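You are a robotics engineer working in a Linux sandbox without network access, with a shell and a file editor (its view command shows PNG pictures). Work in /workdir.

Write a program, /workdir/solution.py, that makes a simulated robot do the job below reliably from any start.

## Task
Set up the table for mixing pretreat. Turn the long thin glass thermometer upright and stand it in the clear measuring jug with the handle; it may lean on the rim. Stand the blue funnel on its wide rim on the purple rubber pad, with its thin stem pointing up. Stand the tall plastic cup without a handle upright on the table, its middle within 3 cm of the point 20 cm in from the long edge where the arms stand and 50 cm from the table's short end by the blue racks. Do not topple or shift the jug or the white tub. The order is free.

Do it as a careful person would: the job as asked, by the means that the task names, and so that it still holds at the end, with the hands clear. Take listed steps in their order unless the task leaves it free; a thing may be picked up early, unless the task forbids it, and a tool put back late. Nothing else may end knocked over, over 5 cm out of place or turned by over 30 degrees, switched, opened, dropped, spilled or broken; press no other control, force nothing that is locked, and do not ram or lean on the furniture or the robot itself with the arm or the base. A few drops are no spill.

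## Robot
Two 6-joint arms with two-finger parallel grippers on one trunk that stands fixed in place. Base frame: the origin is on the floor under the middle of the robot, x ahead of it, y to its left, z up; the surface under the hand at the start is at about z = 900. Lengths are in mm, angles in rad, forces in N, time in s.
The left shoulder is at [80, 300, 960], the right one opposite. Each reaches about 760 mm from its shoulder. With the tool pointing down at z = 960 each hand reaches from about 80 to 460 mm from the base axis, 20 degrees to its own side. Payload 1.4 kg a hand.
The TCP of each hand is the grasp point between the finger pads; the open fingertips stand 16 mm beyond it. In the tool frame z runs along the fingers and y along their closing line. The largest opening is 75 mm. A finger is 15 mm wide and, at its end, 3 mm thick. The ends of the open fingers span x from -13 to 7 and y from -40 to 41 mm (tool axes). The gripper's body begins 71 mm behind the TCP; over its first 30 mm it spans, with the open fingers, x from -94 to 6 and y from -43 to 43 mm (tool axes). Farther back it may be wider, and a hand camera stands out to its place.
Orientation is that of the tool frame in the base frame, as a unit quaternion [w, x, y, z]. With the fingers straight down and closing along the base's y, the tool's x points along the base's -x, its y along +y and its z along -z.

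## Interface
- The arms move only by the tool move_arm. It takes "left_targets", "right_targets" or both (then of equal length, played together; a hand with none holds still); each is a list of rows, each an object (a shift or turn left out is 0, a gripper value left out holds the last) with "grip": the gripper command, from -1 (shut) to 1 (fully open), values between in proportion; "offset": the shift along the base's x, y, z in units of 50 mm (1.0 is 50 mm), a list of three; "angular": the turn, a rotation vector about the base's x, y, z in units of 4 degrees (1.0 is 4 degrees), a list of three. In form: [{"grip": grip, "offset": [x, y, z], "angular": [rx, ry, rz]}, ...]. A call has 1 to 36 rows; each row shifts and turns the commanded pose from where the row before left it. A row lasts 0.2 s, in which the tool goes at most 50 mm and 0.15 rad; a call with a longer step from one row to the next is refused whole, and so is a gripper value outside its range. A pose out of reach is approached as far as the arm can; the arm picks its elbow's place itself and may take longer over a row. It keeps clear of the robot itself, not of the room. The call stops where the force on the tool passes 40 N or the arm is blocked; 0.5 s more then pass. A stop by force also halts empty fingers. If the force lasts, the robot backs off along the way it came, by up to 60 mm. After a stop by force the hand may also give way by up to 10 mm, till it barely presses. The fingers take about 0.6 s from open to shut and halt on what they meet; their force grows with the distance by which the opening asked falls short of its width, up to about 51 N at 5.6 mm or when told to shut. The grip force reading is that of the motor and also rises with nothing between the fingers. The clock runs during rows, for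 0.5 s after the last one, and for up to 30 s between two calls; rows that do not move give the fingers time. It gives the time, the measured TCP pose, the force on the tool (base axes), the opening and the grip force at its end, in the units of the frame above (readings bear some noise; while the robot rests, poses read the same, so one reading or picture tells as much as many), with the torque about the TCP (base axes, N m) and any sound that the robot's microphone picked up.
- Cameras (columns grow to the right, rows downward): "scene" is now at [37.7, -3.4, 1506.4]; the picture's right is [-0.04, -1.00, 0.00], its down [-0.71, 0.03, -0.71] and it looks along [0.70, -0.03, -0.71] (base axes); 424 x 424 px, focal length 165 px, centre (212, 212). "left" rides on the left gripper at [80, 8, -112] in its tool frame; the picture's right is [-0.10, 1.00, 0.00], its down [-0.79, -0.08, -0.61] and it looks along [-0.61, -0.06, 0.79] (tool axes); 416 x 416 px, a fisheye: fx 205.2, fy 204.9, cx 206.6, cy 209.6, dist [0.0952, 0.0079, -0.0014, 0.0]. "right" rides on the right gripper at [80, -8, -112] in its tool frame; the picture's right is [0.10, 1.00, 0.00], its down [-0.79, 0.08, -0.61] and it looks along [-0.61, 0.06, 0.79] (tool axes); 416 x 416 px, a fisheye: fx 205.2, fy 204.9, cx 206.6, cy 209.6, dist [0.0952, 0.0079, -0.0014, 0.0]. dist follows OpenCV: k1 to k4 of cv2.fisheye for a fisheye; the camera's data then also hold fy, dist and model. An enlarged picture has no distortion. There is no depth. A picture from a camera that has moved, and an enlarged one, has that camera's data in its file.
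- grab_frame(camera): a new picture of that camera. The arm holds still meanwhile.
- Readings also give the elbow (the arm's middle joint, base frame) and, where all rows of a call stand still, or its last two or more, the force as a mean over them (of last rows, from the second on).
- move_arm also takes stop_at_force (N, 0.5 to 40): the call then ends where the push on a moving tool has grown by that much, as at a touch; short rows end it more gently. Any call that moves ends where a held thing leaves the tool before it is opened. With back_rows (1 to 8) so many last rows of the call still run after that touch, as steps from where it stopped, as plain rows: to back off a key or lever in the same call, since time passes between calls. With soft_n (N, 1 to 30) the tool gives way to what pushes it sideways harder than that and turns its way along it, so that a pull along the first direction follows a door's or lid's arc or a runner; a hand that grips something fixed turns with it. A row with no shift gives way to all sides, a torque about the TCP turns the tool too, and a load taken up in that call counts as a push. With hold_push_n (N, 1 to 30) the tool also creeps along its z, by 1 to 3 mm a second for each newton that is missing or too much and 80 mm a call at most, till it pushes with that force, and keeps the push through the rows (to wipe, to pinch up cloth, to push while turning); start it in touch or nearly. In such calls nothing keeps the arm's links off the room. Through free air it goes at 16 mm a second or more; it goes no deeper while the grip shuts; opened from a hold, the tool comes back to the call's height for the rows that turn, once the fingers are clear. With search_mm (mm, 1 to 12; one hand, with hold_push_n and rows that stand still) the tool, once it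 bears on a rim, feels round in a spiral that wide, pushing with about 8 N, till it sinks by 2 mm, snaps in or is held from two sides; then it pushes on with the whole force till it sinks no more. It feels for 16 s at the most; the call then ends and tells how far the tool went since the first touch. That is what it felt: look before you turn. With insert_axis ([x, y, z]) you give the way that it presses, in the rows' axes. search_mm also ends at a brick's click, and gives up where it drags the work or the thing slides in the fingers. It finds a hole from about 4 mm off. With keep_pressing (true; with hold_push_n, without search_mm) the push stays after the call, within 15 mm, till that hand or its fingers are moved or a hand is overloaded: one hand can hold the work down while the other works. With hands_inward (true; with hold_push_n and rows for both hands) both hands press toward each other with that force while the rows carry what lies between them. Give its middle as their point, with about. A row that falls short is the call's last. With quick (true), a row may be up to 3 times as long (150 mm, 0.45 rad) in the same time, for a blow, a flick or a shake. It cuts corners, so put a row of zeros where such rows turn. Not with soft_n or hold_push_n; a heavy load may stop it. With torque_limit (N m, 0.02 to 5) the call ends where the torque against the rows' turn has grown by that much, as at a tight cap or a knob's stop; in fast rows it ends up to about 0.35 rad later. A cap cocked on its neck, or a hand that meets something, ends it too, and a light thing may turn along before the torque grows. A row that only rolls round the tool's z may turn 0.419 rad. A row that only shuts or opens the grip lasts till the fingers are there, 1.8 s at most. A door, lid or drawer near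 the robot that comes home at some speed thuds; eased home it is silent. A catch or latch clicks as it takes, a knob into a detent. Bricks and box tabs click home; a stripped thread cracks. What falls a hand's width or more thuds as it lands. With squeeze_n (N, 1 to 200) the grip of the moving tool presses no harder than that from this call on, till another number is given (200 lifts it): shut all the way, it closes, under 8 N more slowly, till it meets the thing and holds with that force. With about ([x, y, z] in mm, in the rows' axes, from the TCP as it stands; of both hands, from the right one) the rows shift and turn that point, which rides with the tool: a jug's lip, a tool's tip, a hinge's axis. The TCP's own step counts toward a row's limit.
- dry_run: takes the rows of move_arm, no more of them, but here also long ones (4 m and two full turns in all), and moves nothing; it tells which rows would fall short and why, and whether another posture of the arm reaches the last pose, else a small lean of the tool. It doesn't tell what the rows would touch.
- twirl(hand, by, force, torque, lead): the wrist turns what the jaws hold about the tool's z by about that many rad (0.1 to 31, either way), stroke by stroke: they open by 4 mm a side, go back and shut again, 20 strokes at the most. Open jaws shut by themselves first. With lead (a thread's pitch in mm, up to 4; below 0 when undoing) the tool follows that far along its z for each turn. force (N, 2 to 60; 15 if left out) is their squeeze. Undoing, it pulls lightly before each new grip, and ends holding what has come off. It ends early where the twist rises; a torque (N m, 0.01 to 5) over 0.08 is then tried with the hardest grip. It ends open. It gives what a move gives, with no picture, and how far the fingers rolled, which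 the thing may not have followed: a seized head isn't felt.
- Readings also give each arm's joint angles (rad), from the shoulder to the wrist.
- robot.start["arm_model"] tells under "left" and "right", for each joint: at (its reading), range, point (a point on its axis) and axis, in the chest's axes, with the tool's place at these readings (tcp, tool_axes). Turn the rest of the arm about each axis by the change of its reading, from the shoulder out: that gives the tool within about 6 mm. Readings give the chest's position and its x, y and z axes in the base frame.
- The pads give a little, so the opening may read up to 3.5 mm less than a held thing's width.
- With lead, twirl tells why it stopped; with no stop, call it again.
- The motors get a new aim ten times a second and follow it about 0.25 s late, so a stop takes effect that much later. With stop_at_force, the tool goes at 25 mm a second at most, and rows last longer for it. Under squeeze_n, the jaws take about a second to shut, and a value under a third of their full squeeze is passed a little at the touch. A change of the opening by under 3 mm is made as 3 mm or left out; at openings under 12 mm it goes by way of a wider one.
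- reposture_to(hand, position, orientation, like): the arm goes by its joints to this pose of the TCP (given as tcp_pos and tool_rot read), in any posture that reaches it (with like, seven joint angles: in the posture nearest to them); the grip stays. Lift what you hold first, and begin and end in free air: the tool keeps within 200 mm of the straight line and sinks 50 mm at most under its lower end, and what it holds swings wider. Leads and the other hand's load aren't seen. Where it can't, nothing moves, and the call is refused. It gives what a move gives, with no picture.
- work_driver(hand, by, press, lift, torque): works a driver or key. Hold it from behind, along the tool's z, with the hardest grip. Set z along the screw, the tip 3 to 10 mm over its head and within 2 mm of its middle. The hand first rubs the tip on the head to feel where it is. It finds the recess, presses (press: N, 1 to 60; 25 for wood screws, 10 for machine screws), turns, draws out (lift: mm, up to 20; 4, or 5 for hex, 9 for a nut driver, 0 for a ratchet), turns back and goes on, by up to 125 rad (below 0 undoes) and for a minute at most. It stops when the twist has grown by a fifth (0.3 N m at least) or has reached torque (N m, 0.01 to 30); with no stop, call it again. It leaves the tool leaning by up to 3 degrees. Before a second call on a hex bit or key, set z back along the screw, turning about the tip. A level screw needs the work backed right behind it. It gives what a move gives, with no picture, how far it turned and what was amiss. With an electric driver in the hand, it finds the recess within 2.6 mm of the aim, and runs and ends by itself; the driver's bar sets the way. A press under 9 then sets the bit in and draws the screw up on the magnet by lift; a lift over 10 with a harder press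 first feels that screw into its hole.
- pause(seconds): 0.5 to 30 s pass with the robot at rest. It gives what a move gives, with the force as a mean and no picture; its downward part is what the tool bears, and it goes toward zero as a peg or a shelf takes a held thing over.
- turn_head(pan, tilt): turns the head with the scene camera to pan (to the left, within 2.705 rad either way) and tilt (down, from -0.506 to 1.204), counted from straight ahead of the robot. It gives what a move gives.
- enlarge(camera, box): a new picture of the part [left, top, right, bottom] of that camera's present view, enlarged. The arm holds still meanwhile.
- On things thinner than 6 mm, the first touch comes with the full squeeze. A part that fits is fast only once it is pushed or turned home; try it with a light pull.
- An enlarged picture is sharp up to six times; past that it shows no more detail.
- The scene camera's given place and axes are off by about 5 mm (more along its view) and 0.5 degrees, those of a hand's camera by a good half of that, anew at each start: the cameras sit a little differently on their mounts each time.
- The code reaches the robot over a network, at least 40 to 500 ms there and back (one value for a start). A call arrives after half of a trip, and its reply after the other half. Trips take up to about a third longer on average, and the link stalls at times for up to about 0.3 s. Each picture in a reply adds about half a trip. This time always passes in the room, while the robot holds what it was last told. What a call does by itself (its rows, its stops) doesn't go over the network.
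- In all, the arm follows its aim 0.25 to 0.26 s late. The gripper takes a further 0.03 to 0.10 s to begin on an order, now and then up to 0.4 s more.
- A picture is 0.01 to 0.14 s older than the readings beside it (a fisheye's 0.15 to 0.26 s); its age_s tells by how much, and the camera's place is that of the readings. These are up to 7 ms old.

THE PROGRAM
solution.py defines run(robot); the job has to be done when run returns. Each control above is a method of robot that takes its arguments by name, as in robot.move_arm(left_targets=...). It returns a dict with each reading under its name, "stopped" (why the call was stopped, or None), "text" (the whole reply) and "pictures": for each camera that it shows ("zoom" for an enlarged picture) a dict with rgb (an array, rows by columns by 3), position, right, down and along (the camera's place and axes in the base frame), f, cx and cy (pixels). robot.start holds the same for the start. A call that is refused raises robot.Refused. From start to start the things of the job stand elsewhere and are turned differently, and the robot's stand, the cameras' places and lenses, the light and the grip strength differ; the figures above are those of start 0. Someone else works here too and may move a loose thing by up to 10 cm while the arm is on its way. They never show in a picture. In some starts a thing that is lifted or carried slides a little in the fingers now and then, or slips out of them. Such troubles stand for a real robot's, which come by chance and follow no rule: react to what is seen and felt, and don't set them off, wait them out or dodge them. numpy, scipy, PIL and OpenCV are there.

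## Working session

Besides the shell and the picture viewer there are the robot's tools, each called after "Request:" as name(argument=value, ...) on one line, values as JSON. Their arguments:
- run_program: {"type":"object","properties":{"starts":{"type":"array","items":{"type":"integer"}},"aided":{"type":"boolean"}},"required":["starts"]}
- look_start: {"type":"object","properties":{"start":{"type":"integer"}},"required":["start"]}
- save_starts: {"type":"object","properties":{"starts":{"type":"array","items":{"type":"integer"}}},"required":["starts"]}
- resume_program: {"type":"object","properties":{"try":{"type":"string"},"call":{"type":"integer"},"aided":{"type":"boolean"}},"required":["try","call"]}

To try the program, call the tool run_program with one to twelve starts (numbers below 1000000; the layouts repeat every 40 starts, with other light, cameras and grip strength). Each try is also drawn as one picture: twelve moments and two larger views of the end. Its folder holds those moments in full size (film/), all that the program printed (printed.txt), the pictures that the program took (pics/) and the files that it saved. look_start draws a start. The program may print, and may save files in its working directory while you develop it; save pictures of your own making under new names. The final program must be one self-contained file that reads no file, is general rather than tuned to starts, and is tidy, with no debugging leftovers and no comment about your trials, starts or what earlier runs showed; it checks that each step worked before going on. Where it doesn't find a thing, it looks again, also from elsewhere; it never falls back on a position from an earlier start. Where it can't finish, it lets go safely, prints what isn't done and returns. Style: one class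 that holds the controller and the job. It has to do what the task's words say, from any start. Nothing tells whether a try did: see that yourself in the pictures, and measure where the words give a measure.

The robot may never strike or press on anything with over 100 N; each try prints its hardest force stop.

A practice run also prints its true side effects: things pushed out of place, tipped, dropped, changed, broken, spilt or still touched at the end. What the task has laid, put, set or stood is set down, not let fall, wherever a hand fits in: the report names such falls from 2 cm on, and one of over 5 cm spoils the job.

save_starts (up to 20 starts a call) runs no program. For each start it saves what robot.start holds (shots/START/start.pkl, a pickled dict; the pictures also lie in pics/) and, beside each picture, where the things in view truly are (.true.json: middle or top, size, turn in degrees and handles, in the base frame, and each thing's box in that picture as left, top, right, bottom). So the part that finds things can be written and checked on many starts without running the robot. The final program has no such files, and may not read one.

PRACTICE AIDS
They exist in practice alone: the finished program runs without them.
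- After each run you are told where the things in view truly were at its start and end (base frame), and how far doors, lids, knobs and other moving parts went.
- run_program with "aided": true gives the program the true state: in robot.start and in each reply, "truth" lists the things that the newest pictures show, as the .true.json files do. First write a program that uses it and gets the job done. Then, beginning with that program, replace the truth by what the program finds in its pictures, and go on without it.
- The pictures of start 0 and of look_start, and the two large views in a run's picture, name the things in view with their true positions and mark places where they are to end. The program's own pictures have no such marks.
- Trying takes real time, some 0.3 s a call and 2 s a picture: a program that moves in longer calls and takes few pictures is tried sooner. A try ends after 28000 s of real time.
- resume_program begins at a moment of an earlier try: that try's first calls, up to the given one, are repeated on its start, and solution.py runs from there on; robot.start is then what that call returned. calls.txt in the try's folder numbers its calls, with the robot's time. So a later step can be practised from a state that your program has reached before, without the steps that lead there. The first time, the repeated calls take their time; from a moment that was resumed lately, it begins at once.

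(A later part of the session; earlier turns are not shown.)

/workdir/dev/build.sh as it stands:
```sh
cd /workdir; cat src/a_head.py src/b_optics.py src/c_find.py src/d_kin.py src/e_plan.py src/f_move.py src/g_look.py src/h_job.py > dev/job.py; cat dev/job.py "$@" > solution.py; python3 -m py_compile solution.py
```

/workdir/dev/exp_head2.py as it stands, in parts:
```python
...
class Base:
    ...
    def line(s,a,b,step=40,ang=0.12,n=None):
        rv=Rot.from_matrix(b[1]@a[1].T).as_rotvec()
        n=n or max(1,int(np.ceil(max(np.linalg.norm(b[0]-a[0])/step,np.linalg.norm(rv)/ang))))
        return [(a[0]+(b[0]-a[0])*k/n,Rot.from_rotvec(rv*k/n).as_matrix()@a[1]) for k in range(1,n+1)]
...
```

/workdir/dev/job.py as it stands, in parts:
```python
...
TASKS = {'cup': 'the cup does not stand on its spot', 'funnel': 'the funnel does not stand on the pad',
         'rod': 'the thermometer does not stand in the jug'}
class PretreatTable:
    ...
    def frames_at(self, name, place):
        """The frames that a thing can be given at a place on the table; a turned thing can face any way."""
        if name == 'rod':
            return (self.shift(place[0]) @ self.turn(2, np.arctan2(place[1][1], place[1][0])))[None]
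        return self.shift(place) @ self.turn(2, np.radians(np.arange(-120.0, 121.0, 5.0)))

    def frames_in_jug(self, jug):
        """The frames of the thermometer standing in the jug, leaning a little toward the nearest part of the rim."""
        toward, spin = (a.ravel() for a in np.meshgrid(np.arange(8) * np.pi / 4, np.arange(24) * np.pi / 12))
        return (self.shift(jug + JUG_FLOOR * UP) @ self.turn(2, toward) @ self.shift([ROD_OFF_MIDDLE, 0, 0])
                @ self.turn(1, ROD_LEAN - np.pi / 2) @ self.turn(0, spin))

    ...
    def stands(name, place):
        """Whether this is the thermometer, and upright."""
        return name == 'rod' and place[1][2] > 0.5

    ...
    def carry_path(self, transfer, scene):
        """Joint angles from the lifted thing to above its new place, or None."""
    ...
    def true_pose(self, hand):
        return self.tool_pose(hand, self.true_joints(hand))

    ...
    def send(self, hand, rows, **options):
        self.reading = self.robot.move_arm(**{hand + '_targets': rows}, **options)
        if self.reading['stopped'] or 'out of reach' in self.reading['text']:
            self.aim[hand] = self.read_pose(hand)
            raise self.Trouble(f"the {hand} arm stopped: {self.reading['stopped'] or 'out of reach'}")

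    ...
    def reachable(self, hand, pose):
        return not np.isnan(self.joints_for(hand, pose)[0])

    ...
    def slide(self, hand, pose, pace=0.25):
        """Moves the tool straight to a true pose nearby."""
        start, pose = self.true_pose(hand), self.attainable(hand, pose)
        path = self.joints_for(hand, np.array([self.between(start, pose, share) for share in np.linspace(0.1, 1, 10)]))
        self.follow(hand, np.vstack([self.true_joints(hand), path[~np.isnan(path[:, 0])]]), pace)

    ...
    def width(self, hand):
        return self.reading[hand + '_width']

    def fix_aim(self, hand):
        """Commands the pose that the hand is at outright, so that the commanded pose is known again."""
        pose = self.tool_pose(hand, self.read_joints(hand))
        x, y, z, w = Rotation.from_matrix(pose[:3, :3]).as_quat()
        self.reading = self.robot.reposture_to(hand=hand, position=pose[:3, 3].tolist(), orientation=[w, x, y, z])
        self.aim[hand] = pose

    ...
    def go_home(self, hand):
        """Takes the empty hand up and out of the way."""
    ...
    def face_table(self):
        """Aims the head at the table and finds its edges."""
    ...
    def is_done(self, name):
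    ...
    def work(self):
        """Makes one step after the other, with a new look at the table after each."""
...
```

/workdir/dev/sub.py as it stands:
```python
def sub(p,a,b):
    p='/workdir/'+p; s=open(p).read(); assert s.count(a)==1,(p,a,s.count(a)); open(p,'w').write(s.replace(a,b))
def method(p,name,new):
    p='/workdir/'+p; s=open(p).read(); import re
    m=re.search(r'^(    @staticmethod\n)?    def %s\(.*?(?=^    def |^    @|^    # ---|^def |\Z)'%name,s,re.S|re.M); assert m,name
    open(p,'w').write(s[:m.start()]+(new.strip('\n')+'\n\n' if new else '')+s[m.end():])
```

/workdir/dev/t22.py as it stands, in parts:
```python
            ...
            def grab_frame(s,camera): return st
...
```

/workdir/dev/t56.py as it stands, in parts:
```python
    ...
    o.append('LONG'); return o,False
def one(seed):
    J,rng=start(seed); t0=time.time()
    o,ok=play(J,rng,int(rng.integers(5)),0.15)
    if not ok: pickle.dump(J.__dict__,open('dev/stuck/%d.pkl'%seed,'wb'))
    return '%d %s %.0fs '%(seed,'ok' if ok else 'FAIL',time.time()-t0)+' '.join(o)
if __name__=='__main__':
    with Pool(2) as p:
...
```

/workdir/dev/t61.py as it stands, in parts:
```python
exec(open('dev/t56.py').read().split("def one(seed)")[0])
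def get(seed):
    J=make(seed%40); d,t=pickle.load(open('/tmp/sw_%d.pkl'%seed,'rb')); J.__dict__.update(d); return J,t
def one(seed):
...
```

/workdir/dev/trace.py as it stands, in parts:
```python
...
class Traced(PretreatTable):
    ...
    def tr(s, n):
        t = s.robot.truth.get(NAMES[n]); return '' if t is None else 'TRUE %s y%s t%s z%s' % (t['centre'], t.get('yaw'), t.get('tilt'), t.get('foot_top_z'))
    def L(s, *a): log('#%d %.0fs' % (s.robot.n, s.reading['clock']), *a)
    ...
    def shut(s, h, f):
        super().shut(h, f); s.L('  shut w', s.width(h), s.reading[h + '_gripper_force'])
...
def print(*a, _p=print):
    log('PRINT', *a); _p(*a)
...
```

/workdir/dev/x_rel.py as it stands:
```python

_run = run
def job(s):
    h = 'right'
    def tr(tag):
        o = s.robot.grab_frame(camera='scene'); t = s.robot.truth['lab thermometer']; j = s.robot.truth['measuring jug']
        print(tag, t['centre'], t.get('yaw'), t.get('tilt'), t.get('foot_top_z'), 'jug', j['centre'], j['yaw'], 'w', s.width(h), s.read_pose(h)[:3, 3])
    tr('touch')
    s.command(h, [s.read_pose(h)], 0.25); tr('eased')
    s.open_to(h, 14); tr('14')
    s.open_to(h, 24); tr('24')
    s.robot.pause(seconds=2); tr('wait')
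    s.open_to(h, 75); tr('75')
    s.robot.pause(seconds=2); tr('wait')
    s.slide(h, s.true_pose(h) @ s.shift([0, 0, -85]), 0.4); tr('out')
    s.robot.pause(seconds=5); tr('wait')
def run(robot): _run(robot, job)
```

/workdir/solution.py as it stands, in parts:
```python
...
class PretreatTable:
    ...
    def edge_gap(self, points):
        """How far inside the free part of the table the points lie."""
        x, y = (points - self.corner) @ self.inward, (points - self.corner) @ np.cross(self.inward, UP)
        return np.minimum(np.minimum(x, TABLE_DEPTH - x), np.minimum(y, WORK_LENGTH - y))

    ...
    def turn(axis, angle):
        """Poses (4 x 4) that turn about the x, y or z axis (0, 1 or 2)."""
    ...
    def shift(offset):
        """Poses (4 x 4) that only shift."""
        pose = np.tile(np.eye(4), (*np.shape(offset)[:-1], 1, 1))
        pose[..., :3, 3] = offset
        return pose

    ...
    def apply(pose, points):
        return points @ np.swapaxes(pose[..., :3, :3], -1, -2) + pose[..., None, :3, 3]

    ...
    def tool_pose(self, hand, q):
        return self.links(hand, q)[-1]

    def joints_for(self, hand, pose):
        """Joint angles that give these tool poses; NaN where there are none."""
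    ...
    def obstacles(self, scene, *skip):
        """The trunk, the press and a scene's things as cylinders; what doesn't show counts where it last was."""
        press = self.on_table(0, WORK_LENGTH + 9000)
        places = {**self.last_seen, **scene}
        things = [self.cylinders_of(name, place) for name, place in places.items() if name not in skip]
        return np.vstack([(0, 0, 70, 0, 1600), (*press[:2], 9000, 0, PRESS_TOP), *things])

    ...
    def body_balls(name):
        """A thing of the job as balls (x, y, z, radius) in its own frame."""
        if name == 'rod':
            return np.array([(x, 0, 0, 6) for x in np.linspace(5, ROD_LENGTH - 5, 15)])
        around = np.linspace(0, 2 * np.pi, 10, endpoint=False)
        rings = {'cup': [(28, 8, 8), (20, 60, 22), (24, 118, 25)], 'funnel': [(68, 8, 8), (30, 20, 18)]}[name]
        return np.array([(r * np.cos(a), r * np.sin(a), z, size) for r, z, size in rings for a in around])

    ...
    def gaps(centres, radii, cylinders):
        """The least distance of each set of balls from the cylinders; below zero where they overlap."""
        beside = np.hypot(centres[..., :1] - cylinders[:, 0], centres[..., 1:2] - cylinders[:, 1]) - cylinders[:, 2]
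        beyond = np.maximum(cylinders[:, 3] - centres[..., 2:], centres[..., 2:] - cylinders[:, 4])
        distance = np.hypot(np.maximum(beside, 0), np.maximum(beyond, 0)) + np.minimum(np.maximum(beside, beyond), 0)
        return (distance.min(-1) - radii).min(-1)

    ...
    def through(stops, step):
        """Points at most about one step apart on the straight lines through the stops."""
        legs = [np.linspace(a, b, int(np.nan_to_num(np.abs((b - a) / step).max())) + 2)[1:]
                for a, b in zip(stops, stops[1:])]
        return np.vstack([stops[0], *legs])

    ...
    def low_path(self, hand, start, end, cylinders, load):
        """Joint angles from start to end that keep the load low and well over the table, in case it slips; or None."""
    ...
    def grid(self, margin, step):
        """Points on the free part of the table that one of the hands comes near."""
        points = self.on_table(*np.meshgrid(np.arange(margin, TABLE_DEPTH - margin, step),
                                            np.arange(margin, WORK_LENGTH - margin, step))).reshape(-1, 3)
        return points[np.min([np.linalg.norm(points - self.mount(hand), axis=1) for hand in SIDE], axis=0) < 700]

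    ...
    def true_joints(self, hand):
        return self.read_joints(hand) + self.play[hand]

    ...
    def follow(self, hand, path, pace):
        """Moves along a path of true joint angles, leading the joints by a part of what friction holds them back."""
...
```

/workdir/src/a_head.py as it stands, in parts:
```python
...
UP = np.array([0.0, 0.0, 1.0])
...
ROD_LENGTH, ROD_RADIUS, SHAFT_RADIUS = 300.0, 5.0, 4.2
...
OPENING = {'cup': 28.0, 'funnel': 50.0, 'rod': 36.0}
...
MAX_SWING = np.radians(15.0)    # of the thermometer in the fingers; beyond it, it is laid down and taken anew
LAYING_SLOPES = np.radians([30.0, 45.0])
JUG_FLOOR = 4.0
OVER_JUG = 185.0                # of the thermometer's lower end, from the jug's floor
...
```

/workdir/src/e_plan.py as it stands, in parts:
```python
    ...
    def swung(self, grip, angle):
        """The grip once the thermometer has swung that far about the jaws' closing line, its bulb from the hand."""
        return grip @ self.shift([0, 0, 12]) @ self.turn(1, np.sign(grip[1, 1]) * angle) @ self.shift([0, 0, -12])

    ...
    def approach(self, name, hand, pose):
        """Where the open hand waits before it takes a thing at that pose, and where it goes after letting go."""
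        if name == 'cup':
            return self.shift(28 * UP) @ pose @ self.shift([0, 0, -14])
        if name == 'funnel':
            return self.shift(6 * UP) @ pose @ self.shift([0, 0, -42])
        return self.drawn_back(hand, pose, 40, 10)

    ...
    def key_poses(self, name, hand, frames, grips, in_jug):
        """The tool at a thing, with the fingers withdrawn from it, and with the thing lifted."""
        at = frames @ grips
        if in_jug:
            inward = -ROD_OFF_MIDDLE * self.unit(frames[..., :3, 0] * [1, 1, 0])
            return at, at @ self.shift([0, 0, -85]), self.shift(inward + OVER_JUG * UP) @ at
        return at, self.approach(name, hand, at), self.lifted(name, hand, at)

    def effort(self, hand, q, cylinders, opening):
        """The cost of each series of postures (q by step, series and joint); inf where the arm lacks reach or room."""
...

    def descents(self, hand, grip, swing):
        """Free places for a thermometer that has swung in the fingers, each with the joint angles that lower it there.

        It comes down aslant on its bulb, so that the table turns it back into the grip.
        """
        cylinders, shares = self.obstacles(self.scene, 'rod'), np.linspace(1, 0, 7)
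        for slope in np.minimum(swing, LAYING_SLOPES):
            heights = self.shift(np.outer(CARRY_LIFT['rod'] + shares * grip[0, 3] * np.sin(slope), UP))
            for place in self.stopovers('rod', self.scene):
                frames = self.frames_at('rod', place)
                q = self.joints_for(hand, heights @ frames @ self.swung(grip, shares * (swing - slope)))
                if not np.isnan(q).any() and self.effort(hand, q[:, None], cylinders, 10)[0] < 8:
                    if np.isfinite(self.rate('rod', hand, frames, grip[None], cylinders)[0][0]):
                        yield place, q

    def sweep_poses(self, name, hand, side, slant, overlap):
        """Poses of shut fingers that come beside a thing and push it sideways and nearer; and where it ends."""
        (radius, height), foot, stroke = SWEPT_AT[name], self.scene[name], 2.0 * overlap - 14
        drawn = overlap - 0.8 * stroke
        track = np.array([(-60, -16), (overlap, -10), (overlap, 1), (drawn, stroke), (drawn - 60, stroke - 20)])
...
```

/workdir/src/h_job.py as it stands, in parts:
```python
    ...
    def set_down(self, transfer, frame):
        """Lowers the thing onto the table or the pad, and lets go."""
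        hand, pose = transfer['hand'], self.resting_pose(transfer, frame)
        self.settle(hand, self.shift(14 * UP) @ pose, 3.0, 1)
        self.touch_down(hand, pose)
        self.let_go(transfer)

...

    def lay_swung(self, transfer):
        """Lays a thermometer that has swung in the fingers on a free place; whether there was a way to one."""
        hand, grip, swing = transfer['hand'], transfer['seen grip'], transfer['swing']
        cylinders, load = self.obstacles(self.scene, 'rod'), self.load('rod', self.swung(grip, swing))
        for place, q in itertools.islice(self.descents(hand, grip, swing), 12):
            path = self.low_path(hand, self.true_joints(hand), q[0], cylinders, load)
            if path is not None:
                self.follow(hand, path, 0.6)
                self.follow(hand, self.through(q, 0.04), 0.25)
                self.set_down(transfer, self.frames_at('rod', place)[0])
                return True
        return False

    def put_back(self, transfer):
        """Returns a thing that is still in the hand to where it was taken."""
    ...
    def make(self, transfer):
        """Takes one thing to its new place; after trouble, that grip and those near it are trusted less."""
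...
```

```bash
cd /workdir && export OMP_NUM_THREADS=1 && cat dev/sub.py && python3 - <<'EOF'
import sys; sys.path.insert(0,'dev')
from sub import *
sub('src/a_head.py','LAYING_SLOPES = np.radians([30.0, 45.0])\n','')
sub('src/e_plan.py','"""The grip once the thermometer has swung that far about the jaws\' closing line, its bulb from the hand."""',
 '"""The grip once the thermometer\'s bulb has swung that far away from the hand, about the jaws\' closing line."""')
method('src/e_plan.py','descents','''    def descents(self, hand, grip, swing):
        """Ways to lay down a thermometer that has swung in the fingers: its frame, its last grip and the joint angles.

        It comes down aslant on its bulb, so that the table turns it back in the fingers.
        """
        cylinders, balls, shares = self.obstacles(self.scene, 'rod'), self.body_balls('rod'), np.linspace(1, 0, 7)
        ways = self.turn(2, np.arange(24) * np.pi / 12) @ self.shift([-200, 0, ROD_RADIUS])
        frames = np.concatenate(self.shift(self.grid(40, 40))[:, None] @ ways)
        centres = self.apply(frames, balls[:, :3])
        rooms = np.minimum(self.gaps(centres, balls[:, 3], cylinders), self.edge_gap(centres).min(1))
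        frames, rooms, options = frames[rooms > 15], rooms[rooms > 15], []
        for slope, rest in itertools.product(np.radians((10, 25, 45)), (0.0, MAX_SWING)):
            grips = self.swung(grip, rest + shares * (swing - rest))
            poses = frames @ (self.shift(np.outer(35 * shares, UP)) @ self.turn(1, -slope * shares) @ grips)[:, None]
            q = self.joints_for(hand, np.concatenate([poses, self.approach('rod', hand, poses[-1:])]))
            costs = self.effort(hand, q, cylinders, OPENING['rod']) + np.maximum(60 - rooms, 0) / 15
            options += [(costs[k], frames[k], grips[-1], q[:-1, k]) for k in costs.argsort()[:2] if costs[k] < np.inf]
        return [option[1:] for option in sorted(options, key=lambda option: option[0])]
''')
method('src/h_job.py','lay_swung','''    def lay_swung(self, transfer):
        """Lays a thermometer that has swung in the fingers on a free place; whether there was a way to one."""
        hand, grip, swing = transfer['hand'], transfer['seen grip'], transfer['swing']
        cylinders, load = self.obstacles(self.scene, 'rod'), self.load('rod', self.swung(grip, swing))
        for frame, last_grip, q in self.descents(hand, grip, swing):
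            path = self.low_path(hand, self.true_joints(hand), q[0], cylinders, load)
            if path is not None:
                self.follow(hand, path, 0.6)
                self.follow(hand, self.through(q[:-1], 0.04), 0.25)
                transfer['grip'] = transfer['seen grip'] = last_grip
                self.set_down(transfer, frame)
                return True
        return False
''')
EOF
sh dev/build.sh; cp clean_058.py solution.py
cat > dev/t58.py <<'EOF'
exec(open('dev/t56.py').read().split("def one(seed)")[0])
def get(seed):
    J=make(seed%40); d,t=pickle.load(open('/tmp/sw_%d.pkl'%seed,'rb')); J.__dict__.update(d); return J,t
def one(seed):
    J,t=get(seed)
    h,g=t['hand'],t['grip']; q0=J.joints_for(h,J.key_poses('rod',h,t['to'],g,True)[2]); o=[]
    cyl=J.obstacles(J.scene,'rod')
    for s in (20,45,70,95):
        t0=time.time(); sw=np.radians(s); load=J.load('rod',J.swung(g,sw)); r='NO'
        ds=J.descents(h,g,sw); r='NO%d'%len(ds)
        for k,(frame,lg,q) in enumerate(ds):
            p=J.low_path_(h,q0,q[0],cyl,load)
            if p is not None:
                F=J.tool_pose(h,q[0])@np.linalg.inv(J.swung(g,sw)); r='k%d z%d b%d e%d'%(k,F[2,3]-900,np.degrees(np.arcsin(F[2,0])),J.edge_gap(frame[:3,3]+150*frame[:3,0])); break
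        o.append('%d:%s %.0fs'%(s,r,time.time()-t0))
    return '%d %s at%d t%d | '%(seed,h[0],g[0,3],np.degrees(np.arctan2(-g[2,2],g[0,2])))+' | '.join(o)
if __name__=='__main__':
    with Pool(2) as p:
        for r in p.imap(one,range(int(sys.argv[1]),int(sys.argv[2]))): print(r,flush=True)
EOF
python3 dev/t58.py 0 40
```

```text
def sub(p,a,b):
    p='/workdir/'+p; s=open(p).read(); assert s.count(a)==1,(p,a,s.count(a)); open(p,'w').write(s.replace(a,b))
def method(p,name,new):
    p='/workdir/'+p; s=open(p).read(); import re
    m=re.search(r'^(    @staticmethod\n)?    def %s\(.*?(?=^    def |^    @|^    # ---|^def |\Z)'%name,s,re.S|re.M); assert m,name
    open(p,'w').write(s[:m.start()]+(new.strip('\n')+'\n\n' if new else '')+s[m.end():])
0 r at226 t74 | 20:k0 z40 b45 e164 1s | 45:k0 z39 b10 e80 1s | 70:k0 z39 b10 e80 1s | 95:k0 z39 b25 e80 1s
1 r at230 t90 | 20:k0 z40 b10 e40 1s | 45:k0 z40 b24 e40 1s | 70:k0 z40 b24 e40 1s | 95:k0 z40 b45 e40 1s
2 r at257 t103 | 20:k0 z39 b10 e80 1s | 45:k0 z39 b25 e80 1s | 70:k0 z39 b25 e80 1s | 95:k0 z40 b44 e80 1s
3 l at255 t90 | 20:k0 z39 b9 e163 1s | 45:k0 z39 b9 e203 0s | 70:k0 z40 b25 e203 0s | 95:k0 z39 b25 e203 0s
4 r at205 t90 | 20:k0 z39 b10 e147 1s | 45:k0 z40 b10 e147 0s | 70:k0 z40 b24 e147 1s | 95:k0 z40 b45 e107 1s
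5 r at205 t90 | 20:k0 z40 b9 e80 1s | 45:k0 z40 b9 e163 1s | 70:k0 z40 b25 e40 1s | 95:k0 z40 b45 e40 1s
6 r at201 t74 | 20:k0 z40 b45 e67 1s | 45:k0 z40 b10 e155 1s | 70:k0 z39 b10 e155 1s | 95:k0 z40 b24 e155 1s
7 r at232 t103 | 20:k0 z40 b10 e163 1s | 45:k0 z39 b10 e235 1s | 70:k0 z39 b25 e235 1s | 95:k0 z40 b45 e195 0s
8 l at201 t74 | 20:k0 z39 b44 e134 0s | 45:k0 z39 b10 e195 1s | 70:k0 z40 b10 e195 1s | 95:k0 z40 b24 e203 1s
9 r at232 t103 | 20:k0 z40 b10 e163 1s | 45:k0 z40 b10 e235 1s | 70:k0 z39 b25 e235 1s | 95:k0 z40 b44 e195 1s
10 r at230 t90 | 20:k0 z40 b10 e40 1s | 45:k0 z40 b24 e40 1s | 70:k0 z40 b25 e79 1s | 95:k0 z40 b44 e40 1s
11 r at207 t103 | 20:k0 z39 b10 e195 1s | 45:k0 z39 b25 e195 1s | 70:k0 z40 b24 e195 0s | 95:k0 z40 b45 e195 1s
12 r at205 t90 | 20:k0 z40 b9 e200 1s | 45:k0 z39 b10 e203 1s | 70:k0 z40 b24 e163 1s | 95:k0 z40 b24 e163 1s
13 r at207 t103 | 20:k0 z40 b9 e203 1s | 45:k0 z40 b10 e203 1s | 70:k0 z39 b25 e235 1s | 95:k0 z40 b44 e195 0s
14 r at257 t103 | 20:k0 z40 b10 e155 1s | 45:k0 z39 b10 e155 1s | 70:k0 z39 b25 e40 1s | 95:k0 z40 b44 e40 1s
15 r at255 t90 | 20:k0 z40 b9 e80 1s | 45:k0 z39 b10 e80 1s | 70:k0 z40 b24 e80 0s | 95:k0 z40 b45 e145 1s
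16 r at232 t103 | 20:k0 z40 b10 e163 1s | 45:k0 z39 b10 e235 1s | 70:k0 z39 b25 e235 1s | 95:k0 z40 b45 e195 1s
17 r at205 t90 | 20:k0 z40 b9 e80 1s | 45:k0 z39 b25 e132 1s | 70:k0 z40 b24 e132 1s | 95:k0 z40 b45 e132 1s
18 r at205 t90 | 20:k0 z40 b10 e147 1s | 45:k0 z39 b25 e107 0s | 70:k0 z39 b25 e163 1s | 95:k0 z40 b45 e67 0s
19 r at205 t90 | 20:k0 z40 b10 e163 1s | 45:k0 z40 b10 e155 1s | 70:k0 z39 b10 e155 1s | 95:k0 z39 b45 e163 1s
20 r at205 t90 | 20:k0 z39 b10 e195 1s | 45:k0 z40 b10 e195 1s | 70:k0 z40 b24 e195 1s | 95:k0 z40 b24 e195 0s
21 l at201 t74 | 20:k0 z40 b45 e196 0s | 45:k0 z39 b10 e240 1s | 70:k0 z39 b10 e240 1s | 95:k0 z40 b25 e240 1s
22 r at205 t90 | 20:k0 z40 b9 e40 1s | 45:k0 z39 b10 e40 1s | 70:k0 z40 b25 e40 1s | 95:k0 z40 b44 e40 1s
23 r at205 t90 | 20:k0 z40 b9 e80 1s | 45:k0 z39 b10 e107 1s | 70:k0 z40 b25 e80 0s | 95:k0 z40 b45 e80 0s
24 r at205 t90 | 20:k0 z40 b9 e40 1s | 45:k0 z40 b10 e80 1s | 70:k0 z40 b25 e80 1s | 95:k0 z39 b45 e80 1s
25 r at205 t90 | 20:k0 z40 b10 e80 1s | 45:k0 z39 b9 e80 1s | 70:k0 z39 b24 e80 1s | 95:k0 z40 b45 e80 1s
26 r at232 t103 | 20:k0 z40 b9 e195 1s | 45:k0 z39 b10 e195 1s | 70:k0 z39 b24 e195 0s | 95:k0 z40 b45 e195 0s
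27 l at205 t90 | 20:k0 z40 b10 e203 1s | 45:k0 z40 b10 e240 1s | 70:k0 z40 b24 e240 1s | 95:k0 z40 b45 e203 1s
28 r at205 t90 | 20:k0 z39 b10 e80 1s | 45:k0 z39 b10 e80 1s | 70:k0 z40 b25 e80 1s | 95:k0 z40 b44 e80 1s
29 r at207 t103 | 20:k0 z39 b10 e40 1s | 45:k0 z39 b10 e155 1s | 70:k0 z40 b24 e155 1s | 95:k0 z40 b44 e155 1s
30 r at232 t103 | 20:k0 z40 b9 e163 1s | 45:k0 z39 b10 e203 1s | 70:k0 z39 b24 e163 1s | 95:k0 z40 b24 e163 1s
31 r at230 t90 | 20:k0 z40 b9 e203 1s | 45:k0 z39 b10 e203 1s | 70:k0 z40 b24 e203 1s | 95:k0 z39 b25 e203 1s
32 r at257 t103 | 20:k0 z39 b10 e203 1s | 45:k0 z39 b10 e203 1s | 70:k0 z39 b25 e203 0s | 95:k0 z40 b44 e163 0s
33 r at207 t103 | 20:k0 z40 b10 e80 1s | 45:k0 z40 b25 e80 1s | 70:k0 z40 b24 e80 1s | 95:k0 z40 b44 e80 1s
34 r at230 t90 | 20:k0 z40 b10 e80 1s | 45:k0 z40 b9 e40 1s | 70:k0 z40 b24 e80 1s | 95:k0 z39 b45 e80 1s
35 r at207 t103 | 20:k0 z39 b10 e195 1s | 45:k0 z39 b10 e195 1s | 70:k0 z40 b24 e195 1s | 95:k0 z40 b45 e195 0s
36 r at205 t90 | 20:k0 z40 b10 e107 1s | 45:k0 z39 b25 e40 1s | 70:k0 z40 b24 e40 1s | 95:k0 z40 b45 e80 0s
37 r at207 t103 | 20:k0 z40 b10 e40 0s | 45:k0 z39 b25 e40 1s | 70:k0 z40 b24 e40 1s | 95:k0 z40 b44 e40 1s
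38 r at205 t90 | 20:k0 z39 b9 e80 1s | 45:k0 z39 b9 e80 1s | 70:k0 z40 b24 e80 1s | 95:k0 z40 b45 e80 1s
39 l at201 t74 | 20:k0 z40 b45 e92 1s | 45:k0 z40 b10 e147 1s | 70:k0 z39 b24 e67 1s | 95:k0 z40 b25 e107 1s
```

```bash
cd /workdir && sh dev/build.sh dev/trace.py && awk 'length>120' dev/job.py | wc -l; cat dev/lg.sh
```

```text
0
# usage: lg.sh run from to
grep -v "  settle" /workdir/runs/$1/log.txt | sed "s/'//g; s/ \+/ /g; s/\[ /[/g; s/, /,/g; s/\.0\b//g; s/tcp moves/mv/" | sed -n "${2:-1},${3:-999}p" | cut -c1-175
```

Request:
run_program(starts=[6019,4017,5016], aided=true)

```text
start 6019: the program ran to its end; ended at 277 s after 153 calls; force stops 0; side effects: none; picture: runs/062_start6019/film.png
truly, at the start (base frame, mm): lab thermometer middle [474.0, -21.0, 905.0], turned 128.0 degrees; measuring jug middle [509.0, -260.0, 972.0], turned -157.0 degrees; funnel middle [705.0, -36.0, 962.0], turned 38.0 degrees; rubber pad middle [527.0, 326.0, 906.0], turned -84.0 degrees; plastic cup middle [780.0, 225.0, 970.0], turned 175.0 degrees; white table far end top [780.0, -20.0, 900.0], turned 0.0 degrees; white ink tub middle [937.0, 76.0, 954.0], turned 176.0 degrees; sleeve hoop middle [527.0, -604.0, 989.0], turned -16.0 degrees; sleeve hoop middle [543.0, -610.0, 974.0], turned 0.0 degrees
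truly, at the end (base frame, mm): lab thermometer middle [483.0, -288.0, 1053.0], turned -142.0 degrees; measuring jug middle [509.0, -260.0, 972.0], turned -157.0 degrees; funnel middle [524.0, 335.0, 974.0], turned 74.0 degrees; rubber pad middle [527.0, 326.0, 906.0], turned -84.0 degrees; plastic cup middle [594.0, -9.0, 970.0], turned 92.0 degrees; white ink tub middle [937.0, 76.0, 954.0], turned 176.0 degrees
The table is set.

start 4017: the program ran to its end; ended at 409 s after 222 calls; force stops 0; side effects: none; picture: runs/062_start4017/film.png
truly, at the start (base frame, mm): lab thermometer middle [507.0, -211.0, 905.0], turned 78.0 degrees; measuring jug middle [693.0, -313.0, 972.0], turned 112.0 degrees; funnel middle [710.0, -85.0, 962.0], turned 41.0 degrees; rubber pad middle [640.0, 201.0, 906.0], turned -94.0 degrees; plastic cup middle [797.0, 100.0, 970.0], turned 0.0 degrees; white table far end top [730.0, -170.0, 900.0], turned 0.0 degrees; white ink tub middle [1040.0, -100.0, 954.0], turned -23.0 degrees
truly, at the end (base frame, mm): lab thermometer middle [647.0, -329.0, 1053.0], turned -175.0 degrees; measuring jug middle [693.0, -313.0, 972.0], turned 113.0 degrees; funnel middle [640.0, 203.0, 974.0], turned 61.0 degrees; rubber pad middle [640.0, 201.0, 906.0], turned -94.0 degrees; plastic cup middle [564.0, -164.0, 970.0], turned -7.0 degrees; white table far end top [730.0, -170.0, 900.0], turned 0.0 degrees; white ink tub middle [1040.0, -100.0, 954.0], turned -23.0 degrees
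Drawing the cup nearer: the left hand does not see the cup where it was
The table is set.

start 5016: the program ran to its end; ended at 382 s after 206 calls; force stops 0; side effects: none; picture: runs/062_start5016/film.png
truly, at the start (base frame, mm): lab thermometer middle [464.0, -49.0, 905.0], turned -117.0 degrees; measuring jug middle [450.0, -296.0, 972.0], turned -180.0 degrees; funnel middle [653.0, 25.0, 962.0], turned -43.0 degrees; rubber pad middle [605.0, 318.0, 906.0], turned -25.0 degrees; plastic cup middle [797.0, 249.0, 970.0], turned 58.0 degrees; white table far end top [730.0, 30.0, 900.0], turned 0.0 degrees; white ink tub middle [869.0, 26.0, 954.0], turned 74.0 degrees; sleeve hoop middle [477.0, -554.0, 989.0], turned -16.0 degrees; sleeve hoop middle [493.0, -560.0, 974.0], turned 0.0 degrees; bar clamp middle [372.0, -754.0, 791.0], turned 0.0 degrees; clamp jaw middle [309.0, -754.0, 774.0], slid to 0.5 (shut 0.0, open -105.0); clamp trigger middle [237.0, -754.0, 691.0], turned to -0.0 degrees (shut 0.0, open 24.0); sleeve platen middle [523.0, -759.0, 941.0], turned 0.0 degrees
truly, at the end (base frame, mm): lab thermometer middle [413.0, -299.0, 1053.0], turned -177.0 degrees; measuring jug middle [450.0, -296.0, 972.0], turned -180.0 degrees; funnel middle [621.0, 310.0, 974.0], turned -18.0 degrees; rubber pad middle [605.0, 318.0, 906.0], turned -25.0 degrees; plastic cup middle [555.0, 42.0, 970.0], turned 96.0 degrees; white table far end top [730.0, 30.0, 900.0], turned 0.0 degrees; white ink tub middle [869.0, 26.0, 954.0], turned 74.0 degrees; bar clamp middle [372.0, -754.0, 791.0], turned 0.0 degrees
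truly, parts that move: clamp jaw slides from 0 (shut) to -105 (open) mm: 0.5 at the start, 0.5 to 0.5 on the way, 0.5 at the end; clamp trigger turns from 0 (shut) to 24 (open) degrees: -0 at the start, -0 to -0 on the way, -0 at the end
Moving the rod: the right hand does not see the rod where it was
The table is set.
```

```bash
cd /workdir && grep -h "swing\|SWUNG" runs/062_*/log.txt | cut -c1-150; ls runs | tail -30; cat runs/059_start6019/printed.txt | head -5; sed -n 1,5p runs/059_start6019/calls.txt; ls runs/059_start6019/pics | wc -l
```

```text
#195 376s   swing 0 TRUE [692.0, -316.0, 1228.0] y-171.0 t94 z[1078.0, 1378.0]
#183 353s   swing 0 TRUE [450.0, -293.0, 1236.0] y178.0 t97 z[1087.0, 1386.0]
#131 249s   swing 0 TRUE [507.0, -263.0, 1237.0] y-142.0 t97 z[1088.0, 1387.0]
057_start5024
058_start6000
058_start6001
058_start6002
058_start6003
058_start6004
058_start6005
058_start6006
058_start6007
058_start6008
058_start6009
058_start6010
058_start6011
059_start6012
059_start6013
059_start6014
059_start6015
059_start6016
059_start6017
059_start6018
059_start6019
059_start6020
059_start6021
059_start6022
059_start6023
060_start6019
061_start6019
062_start4017
062_start5016
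062_start6019
Moving the rod: the thermometer does not come over the middle of the jug
While backing out: the right arm stopped: stopped in row 9 (right hand): the held thing left the tool; the commanded pose is now the measured one
Moving the rod: the fingers don't find the table
Moving the rod: the fingers don't find the table
Moving the rod: the fingers don't find the table
1 1.6 s move_arm
2 2.8 s move_arm
3 9.1 s move_arm
4 9.9 s reposture_to
5 11.3 s move_arm
542
```

```bash
cd /workdir && ls -t dev | head -12; cat runs/061_start6019/printed.txt | head -30; head -3 runs/061_start6019/calls.txt; ls runs/061_start6019 runs/060_start6019; cat dev/probe*.py | tail -40; grep -n "MAKE\|SURVEY\|gauge" runs/062_start6019/log.txt | cut -c1-260; sed -n 118,150p runs/059_start6019/calls.txt
```

```text
job.py
t58.py
t61.py
t60.py
t59.py
traced_next.py
trace.py
v6019b.png
v6019.png
v5024.png
v5022b.png
v5022.png
Traceback (most recent call last):
  File "solution.py", line 3, in run
    print(r['right_tcp_pos'], r['right_tool_rot'], r['right_width'], r['right_joint angles'])
          ~^^^^^^^^^^^^^^^^^
KeyError: 'right_tcp_pos'
1 1.6 s move_arm
2 2.8 s move_arm
3 9.1 s move_arm
runs/060_start6019:
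calls.txt
film
film.png
pics
printed.txt
solution.py

runs/061_start6019:
calls.txt
film
film.png
pics
printed.txt
solution.py
1:#15 26s   gauge left [ 0.8 -4.3  4.1 -3.1  1.4 -0.7] [97. 97. 89.]
2:#19 35s   gauge right [ 0.2 -1.6  1.8 -1.4  0.6 -0.8] [96. 75. 96.]
3:#24 41s SURVEY {'pad': [524, 325, 912, -10, 99, 0], 'rod': [567, -140, 905, -62, 78, 0], 'funnel': [696, -43, 900], 'cup': [780, 225, 900], 'jug': [521, -256, 900], 'tub': [940, 76, 900]} []
7:#38 73s SURVEY {'pad': [524, 325, 912, -10, 99, 0], 'rod': [566, -140, 905, -62, 78, 0], 'funnel': [696, -43, 900], 'cup': [769, 280, 900], 'jug': [521, -257, 900], 'tub': [940, 76, 900]} []
11:#52 103s SURVEY {'pad': [524, 325, 912, -10, 99, 0], 'rod': [566, -140, 905, -62, 78, 0], 'funnel': [696, -43, 900], 'cup': [746, 350, 900], 'jug': [521, -256, 900], 'tub': [939, 76, 900]} []
12:#52 103s MAKE funnel left cost 0.9 tilt 14 [ -1.9   0.  106.5] to [524.4 324.5 912. ]
26:#82 153s SURVEY {'pad': [523, 325, 912, -10, 99, 0], 'rod': [567, -140, 905, -62, 78, 0], 'funnel': [521, 327, 912], 'cup': [746, 351, 900], 'jug': [521, -256, 900], 'tub': [940, 76, 900]} ['funnel']
27:#82 153s MAKE cup left cost 3.4 tilt 22 [  0.2 -47.3 139.9] to [598.   -0.5 900. ]
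39:#112 207s SURVEY {'pad': [523, 325, 912, -10, 99, 0], 'rod': [566, -140, 905, -62, 78, 0], 'funnel': [521, 327, 912], 'cup': [594, -11, 900], 'jug': [521, -256, 900], 'tub': [940, 76, 900]} ['cup', 'funnel']
40:#112 207s MAKE rod right cost 2.0 tilt 82 [205.    1.6  11.4] to [ 521.4 -256.5  900.     0.     0.     1. ]
57:#153 275s SURVEY {'pad': [523, 325, 912, -10, 99, 0], 'funnel': [521, 327, 912], 'cup': [594, -11, 900], 'jug': [521, -256, 900], 'tub': [940, 76, 900], 'rod': [521, -256, 900, -14, -5, 99]} ['cup', 'funnel', 'rod']
118 231.2 s move_arm
119 231.3 s grab_frame
120 235.5 s move_arm
121 237.4 s move_arm
122 246.2 s move_arm
123 249.5 s move_arm
124 249.6 s enlarge
125 249.8 s enlarge
126 250.9 s move_arm
127 251.1 s enlarge
128 252.0 s move_arm
129 252.1 s enlarge
130 253.0 s move_arm
131 253.2 s enlarge
132 254.1 s move_arm
133 254.2 s enlarge
134 255.1 s move_arm
135 262.9 s move_arm
136 265.6 s move_arm
137 266.5 s move_arm
138 267.7 s move_arm
139 269.4 s move_arm
140 277.2 s move_arm
141 278.7 s move_arm
142 279.5 s reposture_to
143 279.6 s enlarge
144 279.8 s enlarge
145 280.0 s enlarge
146 281.5 s enlarge
147 282.9 s turn_head
148 283.1 s grab_frame
149 283.2 s enlarge
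150 284.6 s turn_headcat: 'dev/probe*.py': No such file or directory
```

```bash
cd /workdir && python3 - <<'EOF'
import pickle, numpy as np
S=pickle.load(open('runs/062_start6019/states.pkl','rb'))
n,h,v,st,rd=S[-1]
def R(x):
    if isinstance(x,dict): return '{'+', '.join('%r: %s'%(k,R(v)) for k,v in x.items())+'}'
    if isinstance(x,tuple): return '('+', '.join(R(v) for v in x)+')'
    if isinstance(x,np.ndarray): return 'np.array(%r)'%x.round(5).tolist()
    return repr(x)
open('dev/hook_resume.py','w').write('''

_run = run
def _job(s):
    st = %s
    s.face_table(); s.L('table', s.corner, st['corner'])
    s.scene, s.play = st['scene'], st['play']
    h = 'right'; s.fix_aim(h)
    k = int(np.argmin(np.linalg.norm(s.grips['rod'][:, :3, 3] - [205, 1.6, 11.4], axis=1) + 10 * np.abs(s.grips['rod'][:, 1, 1] - 1)))
    g = s.grips['rod'][k]; place = (s.scene['jug'], UP)
    frames = s.frames_in_jug(s.scene['jug']); to = frames[np.argmin(np.abs((frames @ g - s.true_pose(h))[:, :3, :3]).sum((1, 2)))]
    t = {'cost': 0, 'name': 'rod', 'hand': h, 'number': k, 'grip': g, 'seen grip': g, 'from': s.frames_at('rod', s.scene['rod'])[0], 'to': to, 'place': place, 'held': True, 'near': True}
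    s.pick = s.carry = lambda t: None
    t['way back'] = s.carry_path(t, s.scene)[::-1]
    s.make(t); del s.pick, s.carry
    s.go_home('left'); s.work(); print([n for n in TASKS if s.is_done(n)])
def run(robot): _run(robot, _job)
'''%R(st))
print(n,h,st)
EOF
sh dev/build.sh dev/trace.py dev/hook_resume.py
```

```text
125 right {'scene': {'pad': (array([523.16381492, 324.51539098, 912.        ]), array([-0.10452846,  0.9945219 ,  0.        ])), 'rod': (array([ 566.53010818, -138.27355812,  905.        ]), array([-0.62234979,  0.78273925,  0.        ])), 'funnel': array([521.25864572, 327.13460238, 912.        ]), 'cup': array([594.47831279, -10.65198922, 900.        ]), 'jug': array([ 521.41327191, -256.48077726,  900.        ]), 'tub': array([939.57454562,  75.82509707, 900.        ])}, 'play': {'left': array([ 0.01406608, -0.07585396,  0.0719502 , -0.0548705 ,  0.02479274,
       -0.01181527]), 'right': array([ 0.00216617,  0.01301269, -0.01360051,  0.01926244,  0.0108759 ,
       -0.01948484])}, 'corner': array([398.24080432, 499.57035784, 900.        ]), 'inward': array([ 9.99999903e-01, -4.39870359e-04,  0.00000000e+00])}
```

Request:
resume_program(try="059_start6019", call=123, aided=true)

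```text
start 6019: the program ran to its end; ended at 374 s after 71 calls; force stops 0; side effects: none; picture: runs/063_start6019/film.png
truly, at the start (base frame, mm): lab thermometer middle [474.0, -21.0, 905.0], turned 128.0 degrees; measuring jug middle [509.0, -260.0, 972.0], turned -157.0 degrees; funnel middle [705.0, -36.0, 962.0], turned 38.0 degrees; rubber pad middle [527.0, 326.0, 906.0], turned -84.0 degrees; plastic cup middle [780.0, 225.0, 970.0], turned 175.0 degrees; white table far end top [780.0, -20.0, 900.0], turned 0.0 degrees; white ink tub middle [937.0, 76.0, 954.0], turned 176.0 degrees; sleeve hoop middle [527.0, -604.0, 989.0], turned -16.0 degrees; sleeve hoop middle [543.0, -610.0, 974.0], turned 0.0 degrees
truly, at the end (base frame, mm): lab thermometer middle [470.0, -255.0, 1053.0], turned -178.0 degrees; measuring jug middle [509.0, -260.0, 972.0], turned -157.0 degrees; funnel middle [525.0, 334.0, 974.0], turned 74.0 degrees; rubber pad middle [527.0, 326.0, 906.0], turned -84.0 degrees; plastic cup middle [599.0, -12.0, 970.0], turned 92.0 degrees; white table far end top [780.0, -20.0, 900.0], turned 0.0 degrees; white ink tub middle [937.0, 76.0, 954.0], turned 176.0 degrees
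Moving the rod: the thermometer has swung round in the fingers
While backing out: the right arm stopped: stopped in row 16 (right hand): the held thing left the tool; the commanded pose is now the measured one
['cup', 'funnel', 'rod']
```

```bash
cd /workdir && cut -c1-230 runs/063_start6019/log.txt; sed -n 124,145p runs/063_start6019/calls.txt
```

```text
#5 251s table [398.2 499.6 900. ] [398.2 499.6 900. ]
#6 252s MAKE rod right cost 0.0 tilt 82 [205.    1.6  11.4] to [ 521.4 -256.5  900.     0.     0.     1. ]
#7 252s   swing 67 TRUE [568.0, -261.0, 1283.0] y-172.0 t108 z[1214.0, 1352.0]
PRINT Moving the rod: the thermometer has swung round in the fingers
#7 252s RECOVER None []
#7 252s   LAY SWUNG
PRINT While backing out: the right arm stopped: stopped in row 16 (right hand): the held thing left the tool; the commanded pose is now the measured one
#13 273s     settle [500.5 -57.3 982.1] err [-0.2 -1.6 -4.6] calls 1
#20 288s   gauge left [ 1.  -4.3  3.8 -3.   1.7 -0.5] [97. 99. 86.]
#24 298s   gauge right [ 0.2 -2.   2.5 -2.   0.5 -0.8] [98. 91. 97.]
#29 303s SURVEY {'pad': [523, 325, 912, -10, 99, 0], 'rod': [655, -214, 905, -73, 68, 0], 'funnel': [523, 326, 912], 'cup': [599, -13, 900], 'jug': [521, -256, 900], 'tub': [940, 76, 900]} ['cup', 'funnel']
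#29 303s MAKE rod right cost 2.7 tilt 75 [232.9   1.7  12.4] to [ 521.4 -256.4  900.     0.     0.     1. ]
#33 318s   sight [ 0.1 -1.5  1.9 -1.7  0.2 -0.8] [-0.8 -0.8] ['yellow'] [59.] tcp moves [ 0.2  0.9 -2.1] TRUE [546.0, -110.0, 906.0] y137.0 t90 z[900.0, 911.0]
#35 320s     settle [475.  -62.  957.4] err [-0.7 -0.4 -0.8] calls 2
#36 320s   sight [ 0.1 -1.4  1.8 -1.6  0.1 -1.1] [0.3 1. ] ['yellow'] [58.] tcp moves [ 0.1  0.1 -0.3] TRUE [546.0, -110.0, 906.0] y137.0 t90 z[900.0, 911.0]
#39 324s     settle [484.  -56.  931.4] err [0.7 0.4 0.6] calls 3
#41 328s     touch True [484.  -56.  917.4] err [ 0.3 -0.5  4.4] calls 2
#42 328s   sight [ 0.  -0.1  0.4 -0.2 -0.3 -1.2] [ 0.5 -0.9] ['yellow'] [56.] tcp moves [-0.   0.3 -0.4] TRUE [546.0, -110.0, 906.0] y137.0 t90 z[900.0, 911.0]
#43 332s   shut w 10.0 29.4
#44 334s     settle [474.  -62.9 947.4] err [-0.9 -0.5 -3.4] calls 1
#47 345s   swing 0 TRUE [507.0, -255.0, 1245.0] y178.0 t92 z[1096.0, 1395.0]
#48 345s   jug at [ 520.6 -255.9] [-0.8  0.5] TRUE [509.0, -260.0, 972.0] y-157.0 t0 z[900.0, 1045.0]
#49 345s   rod [ 5.4 -2.7  0.8] [-2.5  0.8] 2 end-jug [ 11.8  -3.6 195.7] way [-14.4   0.6] mid [ 510.9 -258.5 1244.1] TRUE [507.0, -255.0, 1245.0
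#50 347s     settle [ 486.2 -254.6 1315.7] err [ 1.2 -0.5 -0.7] calls 1
#51 347s   rod [-0.5 -0.3  0.4] [0.  0.2] 2 end-jug [  0.9  -2.5 187.7] way [-9.6  0.7] mid [ 507.1 -257.3 1237.1] TRUE [504.0, -255.0, 1238.0
#52 352s     settle [ 472.4 -254.2 1153.3] err [-0.6 -1.2 -0.1] calls 1
#55 356s     touch True [ 472.4 -254.2 1135.3] err [ 1.5  0.1 -5.4] calls 3
#57 357s   rod [-0.2  1.3  3.6] [-0.5 -0. ] 2 end-jug [-10.3   1.4   3.5] way [-12.1  -0.4] mid [ 492.1 -255.1 1052.4] TRUE [493.0, -253.0, 1053.0
#59 360s     settle [ 455.3 -254.5 1141.7] err [ 0.4 -1.5  0.4] calls 1
#60 361s     settle [ 455.3 -254.5 1131.7] err [ 0.1 -1.4 -0.2] calls 1
#71 372s SURVEY {'pad': [523, 325, 912, -10, 99, 0], 'funnel': [525, 327, 912], 'cup': [599, -13, 900], 'jug': [521, -256, 900], 'tub': [940, 76, 900], 'rod': [521, -256, 900, -13, 0, 99]} ['cup', 'funnel', 'rod']
PRINT ['cup', 'funnel', 'rod']
124 250.6 s turn_head
125 250.7 s grab_frame
126 250.9 s enlarge
127 251.2 s enlarge
128 251.4 s enlarge
129 252.3 s reposture_to
130 253.2 s enlarge
131 261.8 s move_arm
132 265.2 s move_arm
133 269.1 s move_arm
134 269.9 s move_arm
135 271.2 s move_arm
136 272.8 s move_arm
137 280.7 s move_arm
138 281.9 s move_arm
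139 282.7 s reposture_to
140 283.6 s move_arm
141 284.4 s reposture_to
142 288.3 s move_arm
143 288.4 s grab_frame
144 293.0 s move_arm
145 293.9 s reposture_to
```

View /workdir/runs/063_start6019/film.png

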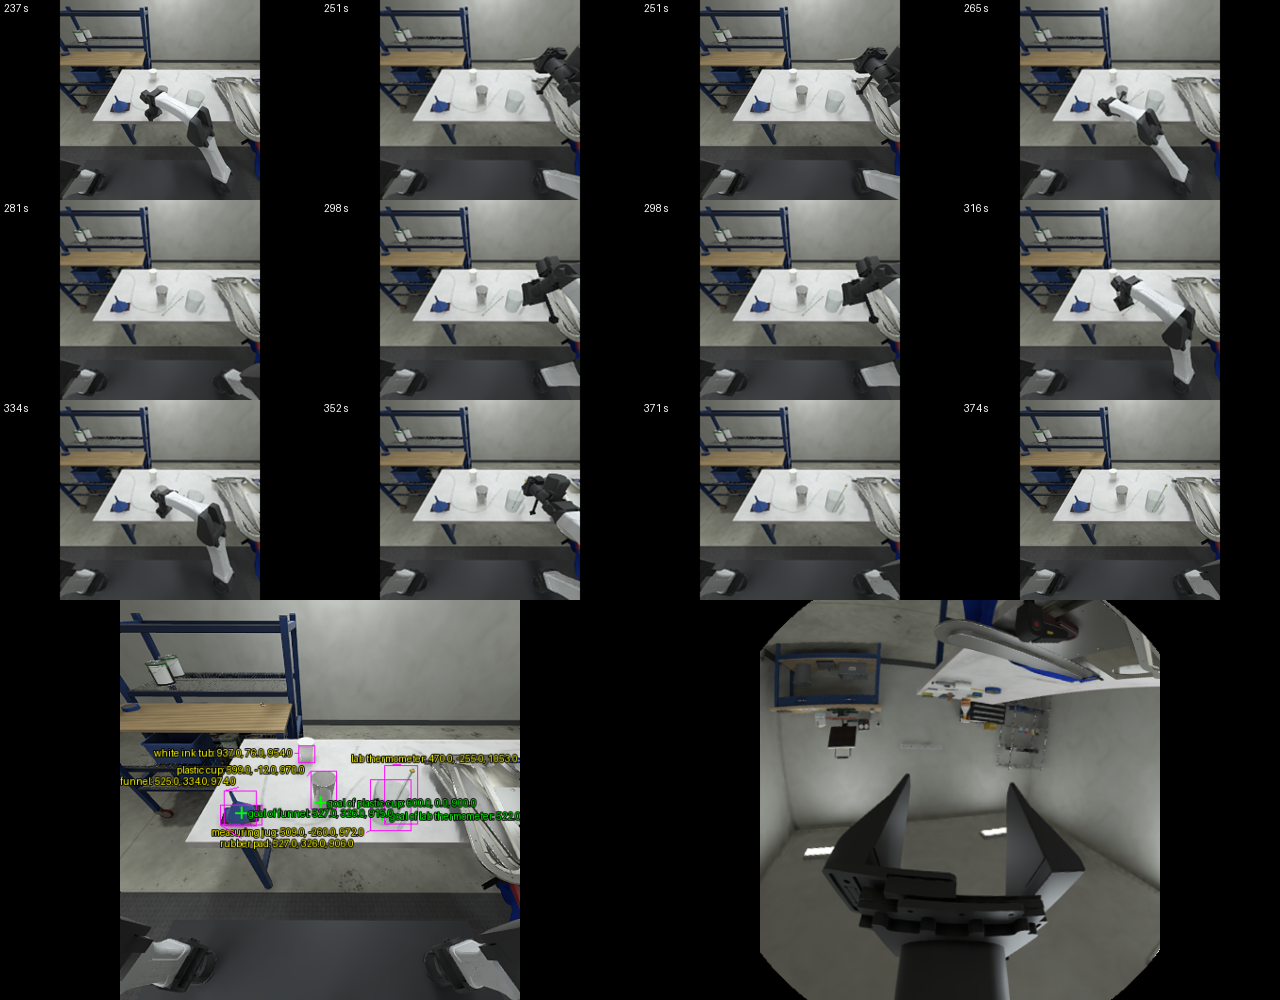

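```bash
cd /workdir && cat > dev/hook_swing.py <<'EOF'


_carry = Traced.carry
def _induced(s, t):
    if not (s.stands(t['name'], t['place']) and not getattr(s, 'induced', False)):
        return _carry(s, t)
    s.induced = True; h = t['hand']; p = s.true_pose(h)
    for up in (90, 70, 50, 30, 0):
        ways = [s.shift(up * UP) @ p @ s.shift([0, 0, 12]) @ s.turn(1, a) @ s.shift([0, 0, -12]) for a in (0, -0.15, 0.15, 0.3)]
        ways = [w for w in ways if s.reachable(h, w)]
        if ways: break
    s.slide(h, ways[0]); s.L('  raised', up)
    s.send(h, [{'grip': -1}] + [{}] * 12, squeeze_n=1); s.L('  loose', s.width(h), s.reading[h + '_gripper_force'])
    s.shut(h, 22); s.robot.grab_frame(camera='scene'); s.L('  now', s.tr('rod'))
    end = s.joints_for(h, s.key_poses('rod', h, t['to'], t['grip'], True)[2])
    load = np.vstack([s.load('rod', s.swung(t['grip'], a)) for a in (0.1, 0.45)])
    path = s.low_path(h, s.true_joints(h), end, s.obstacles(s.scene, 'rod'), load)
    s.follow(h, path, 0.6); t['way back'] = path[::-1]
Traced.carry = _induced
EOF
sh dev/build.sh dev/trace.py dev/hook_swing.py
```

```text
(no output)
```

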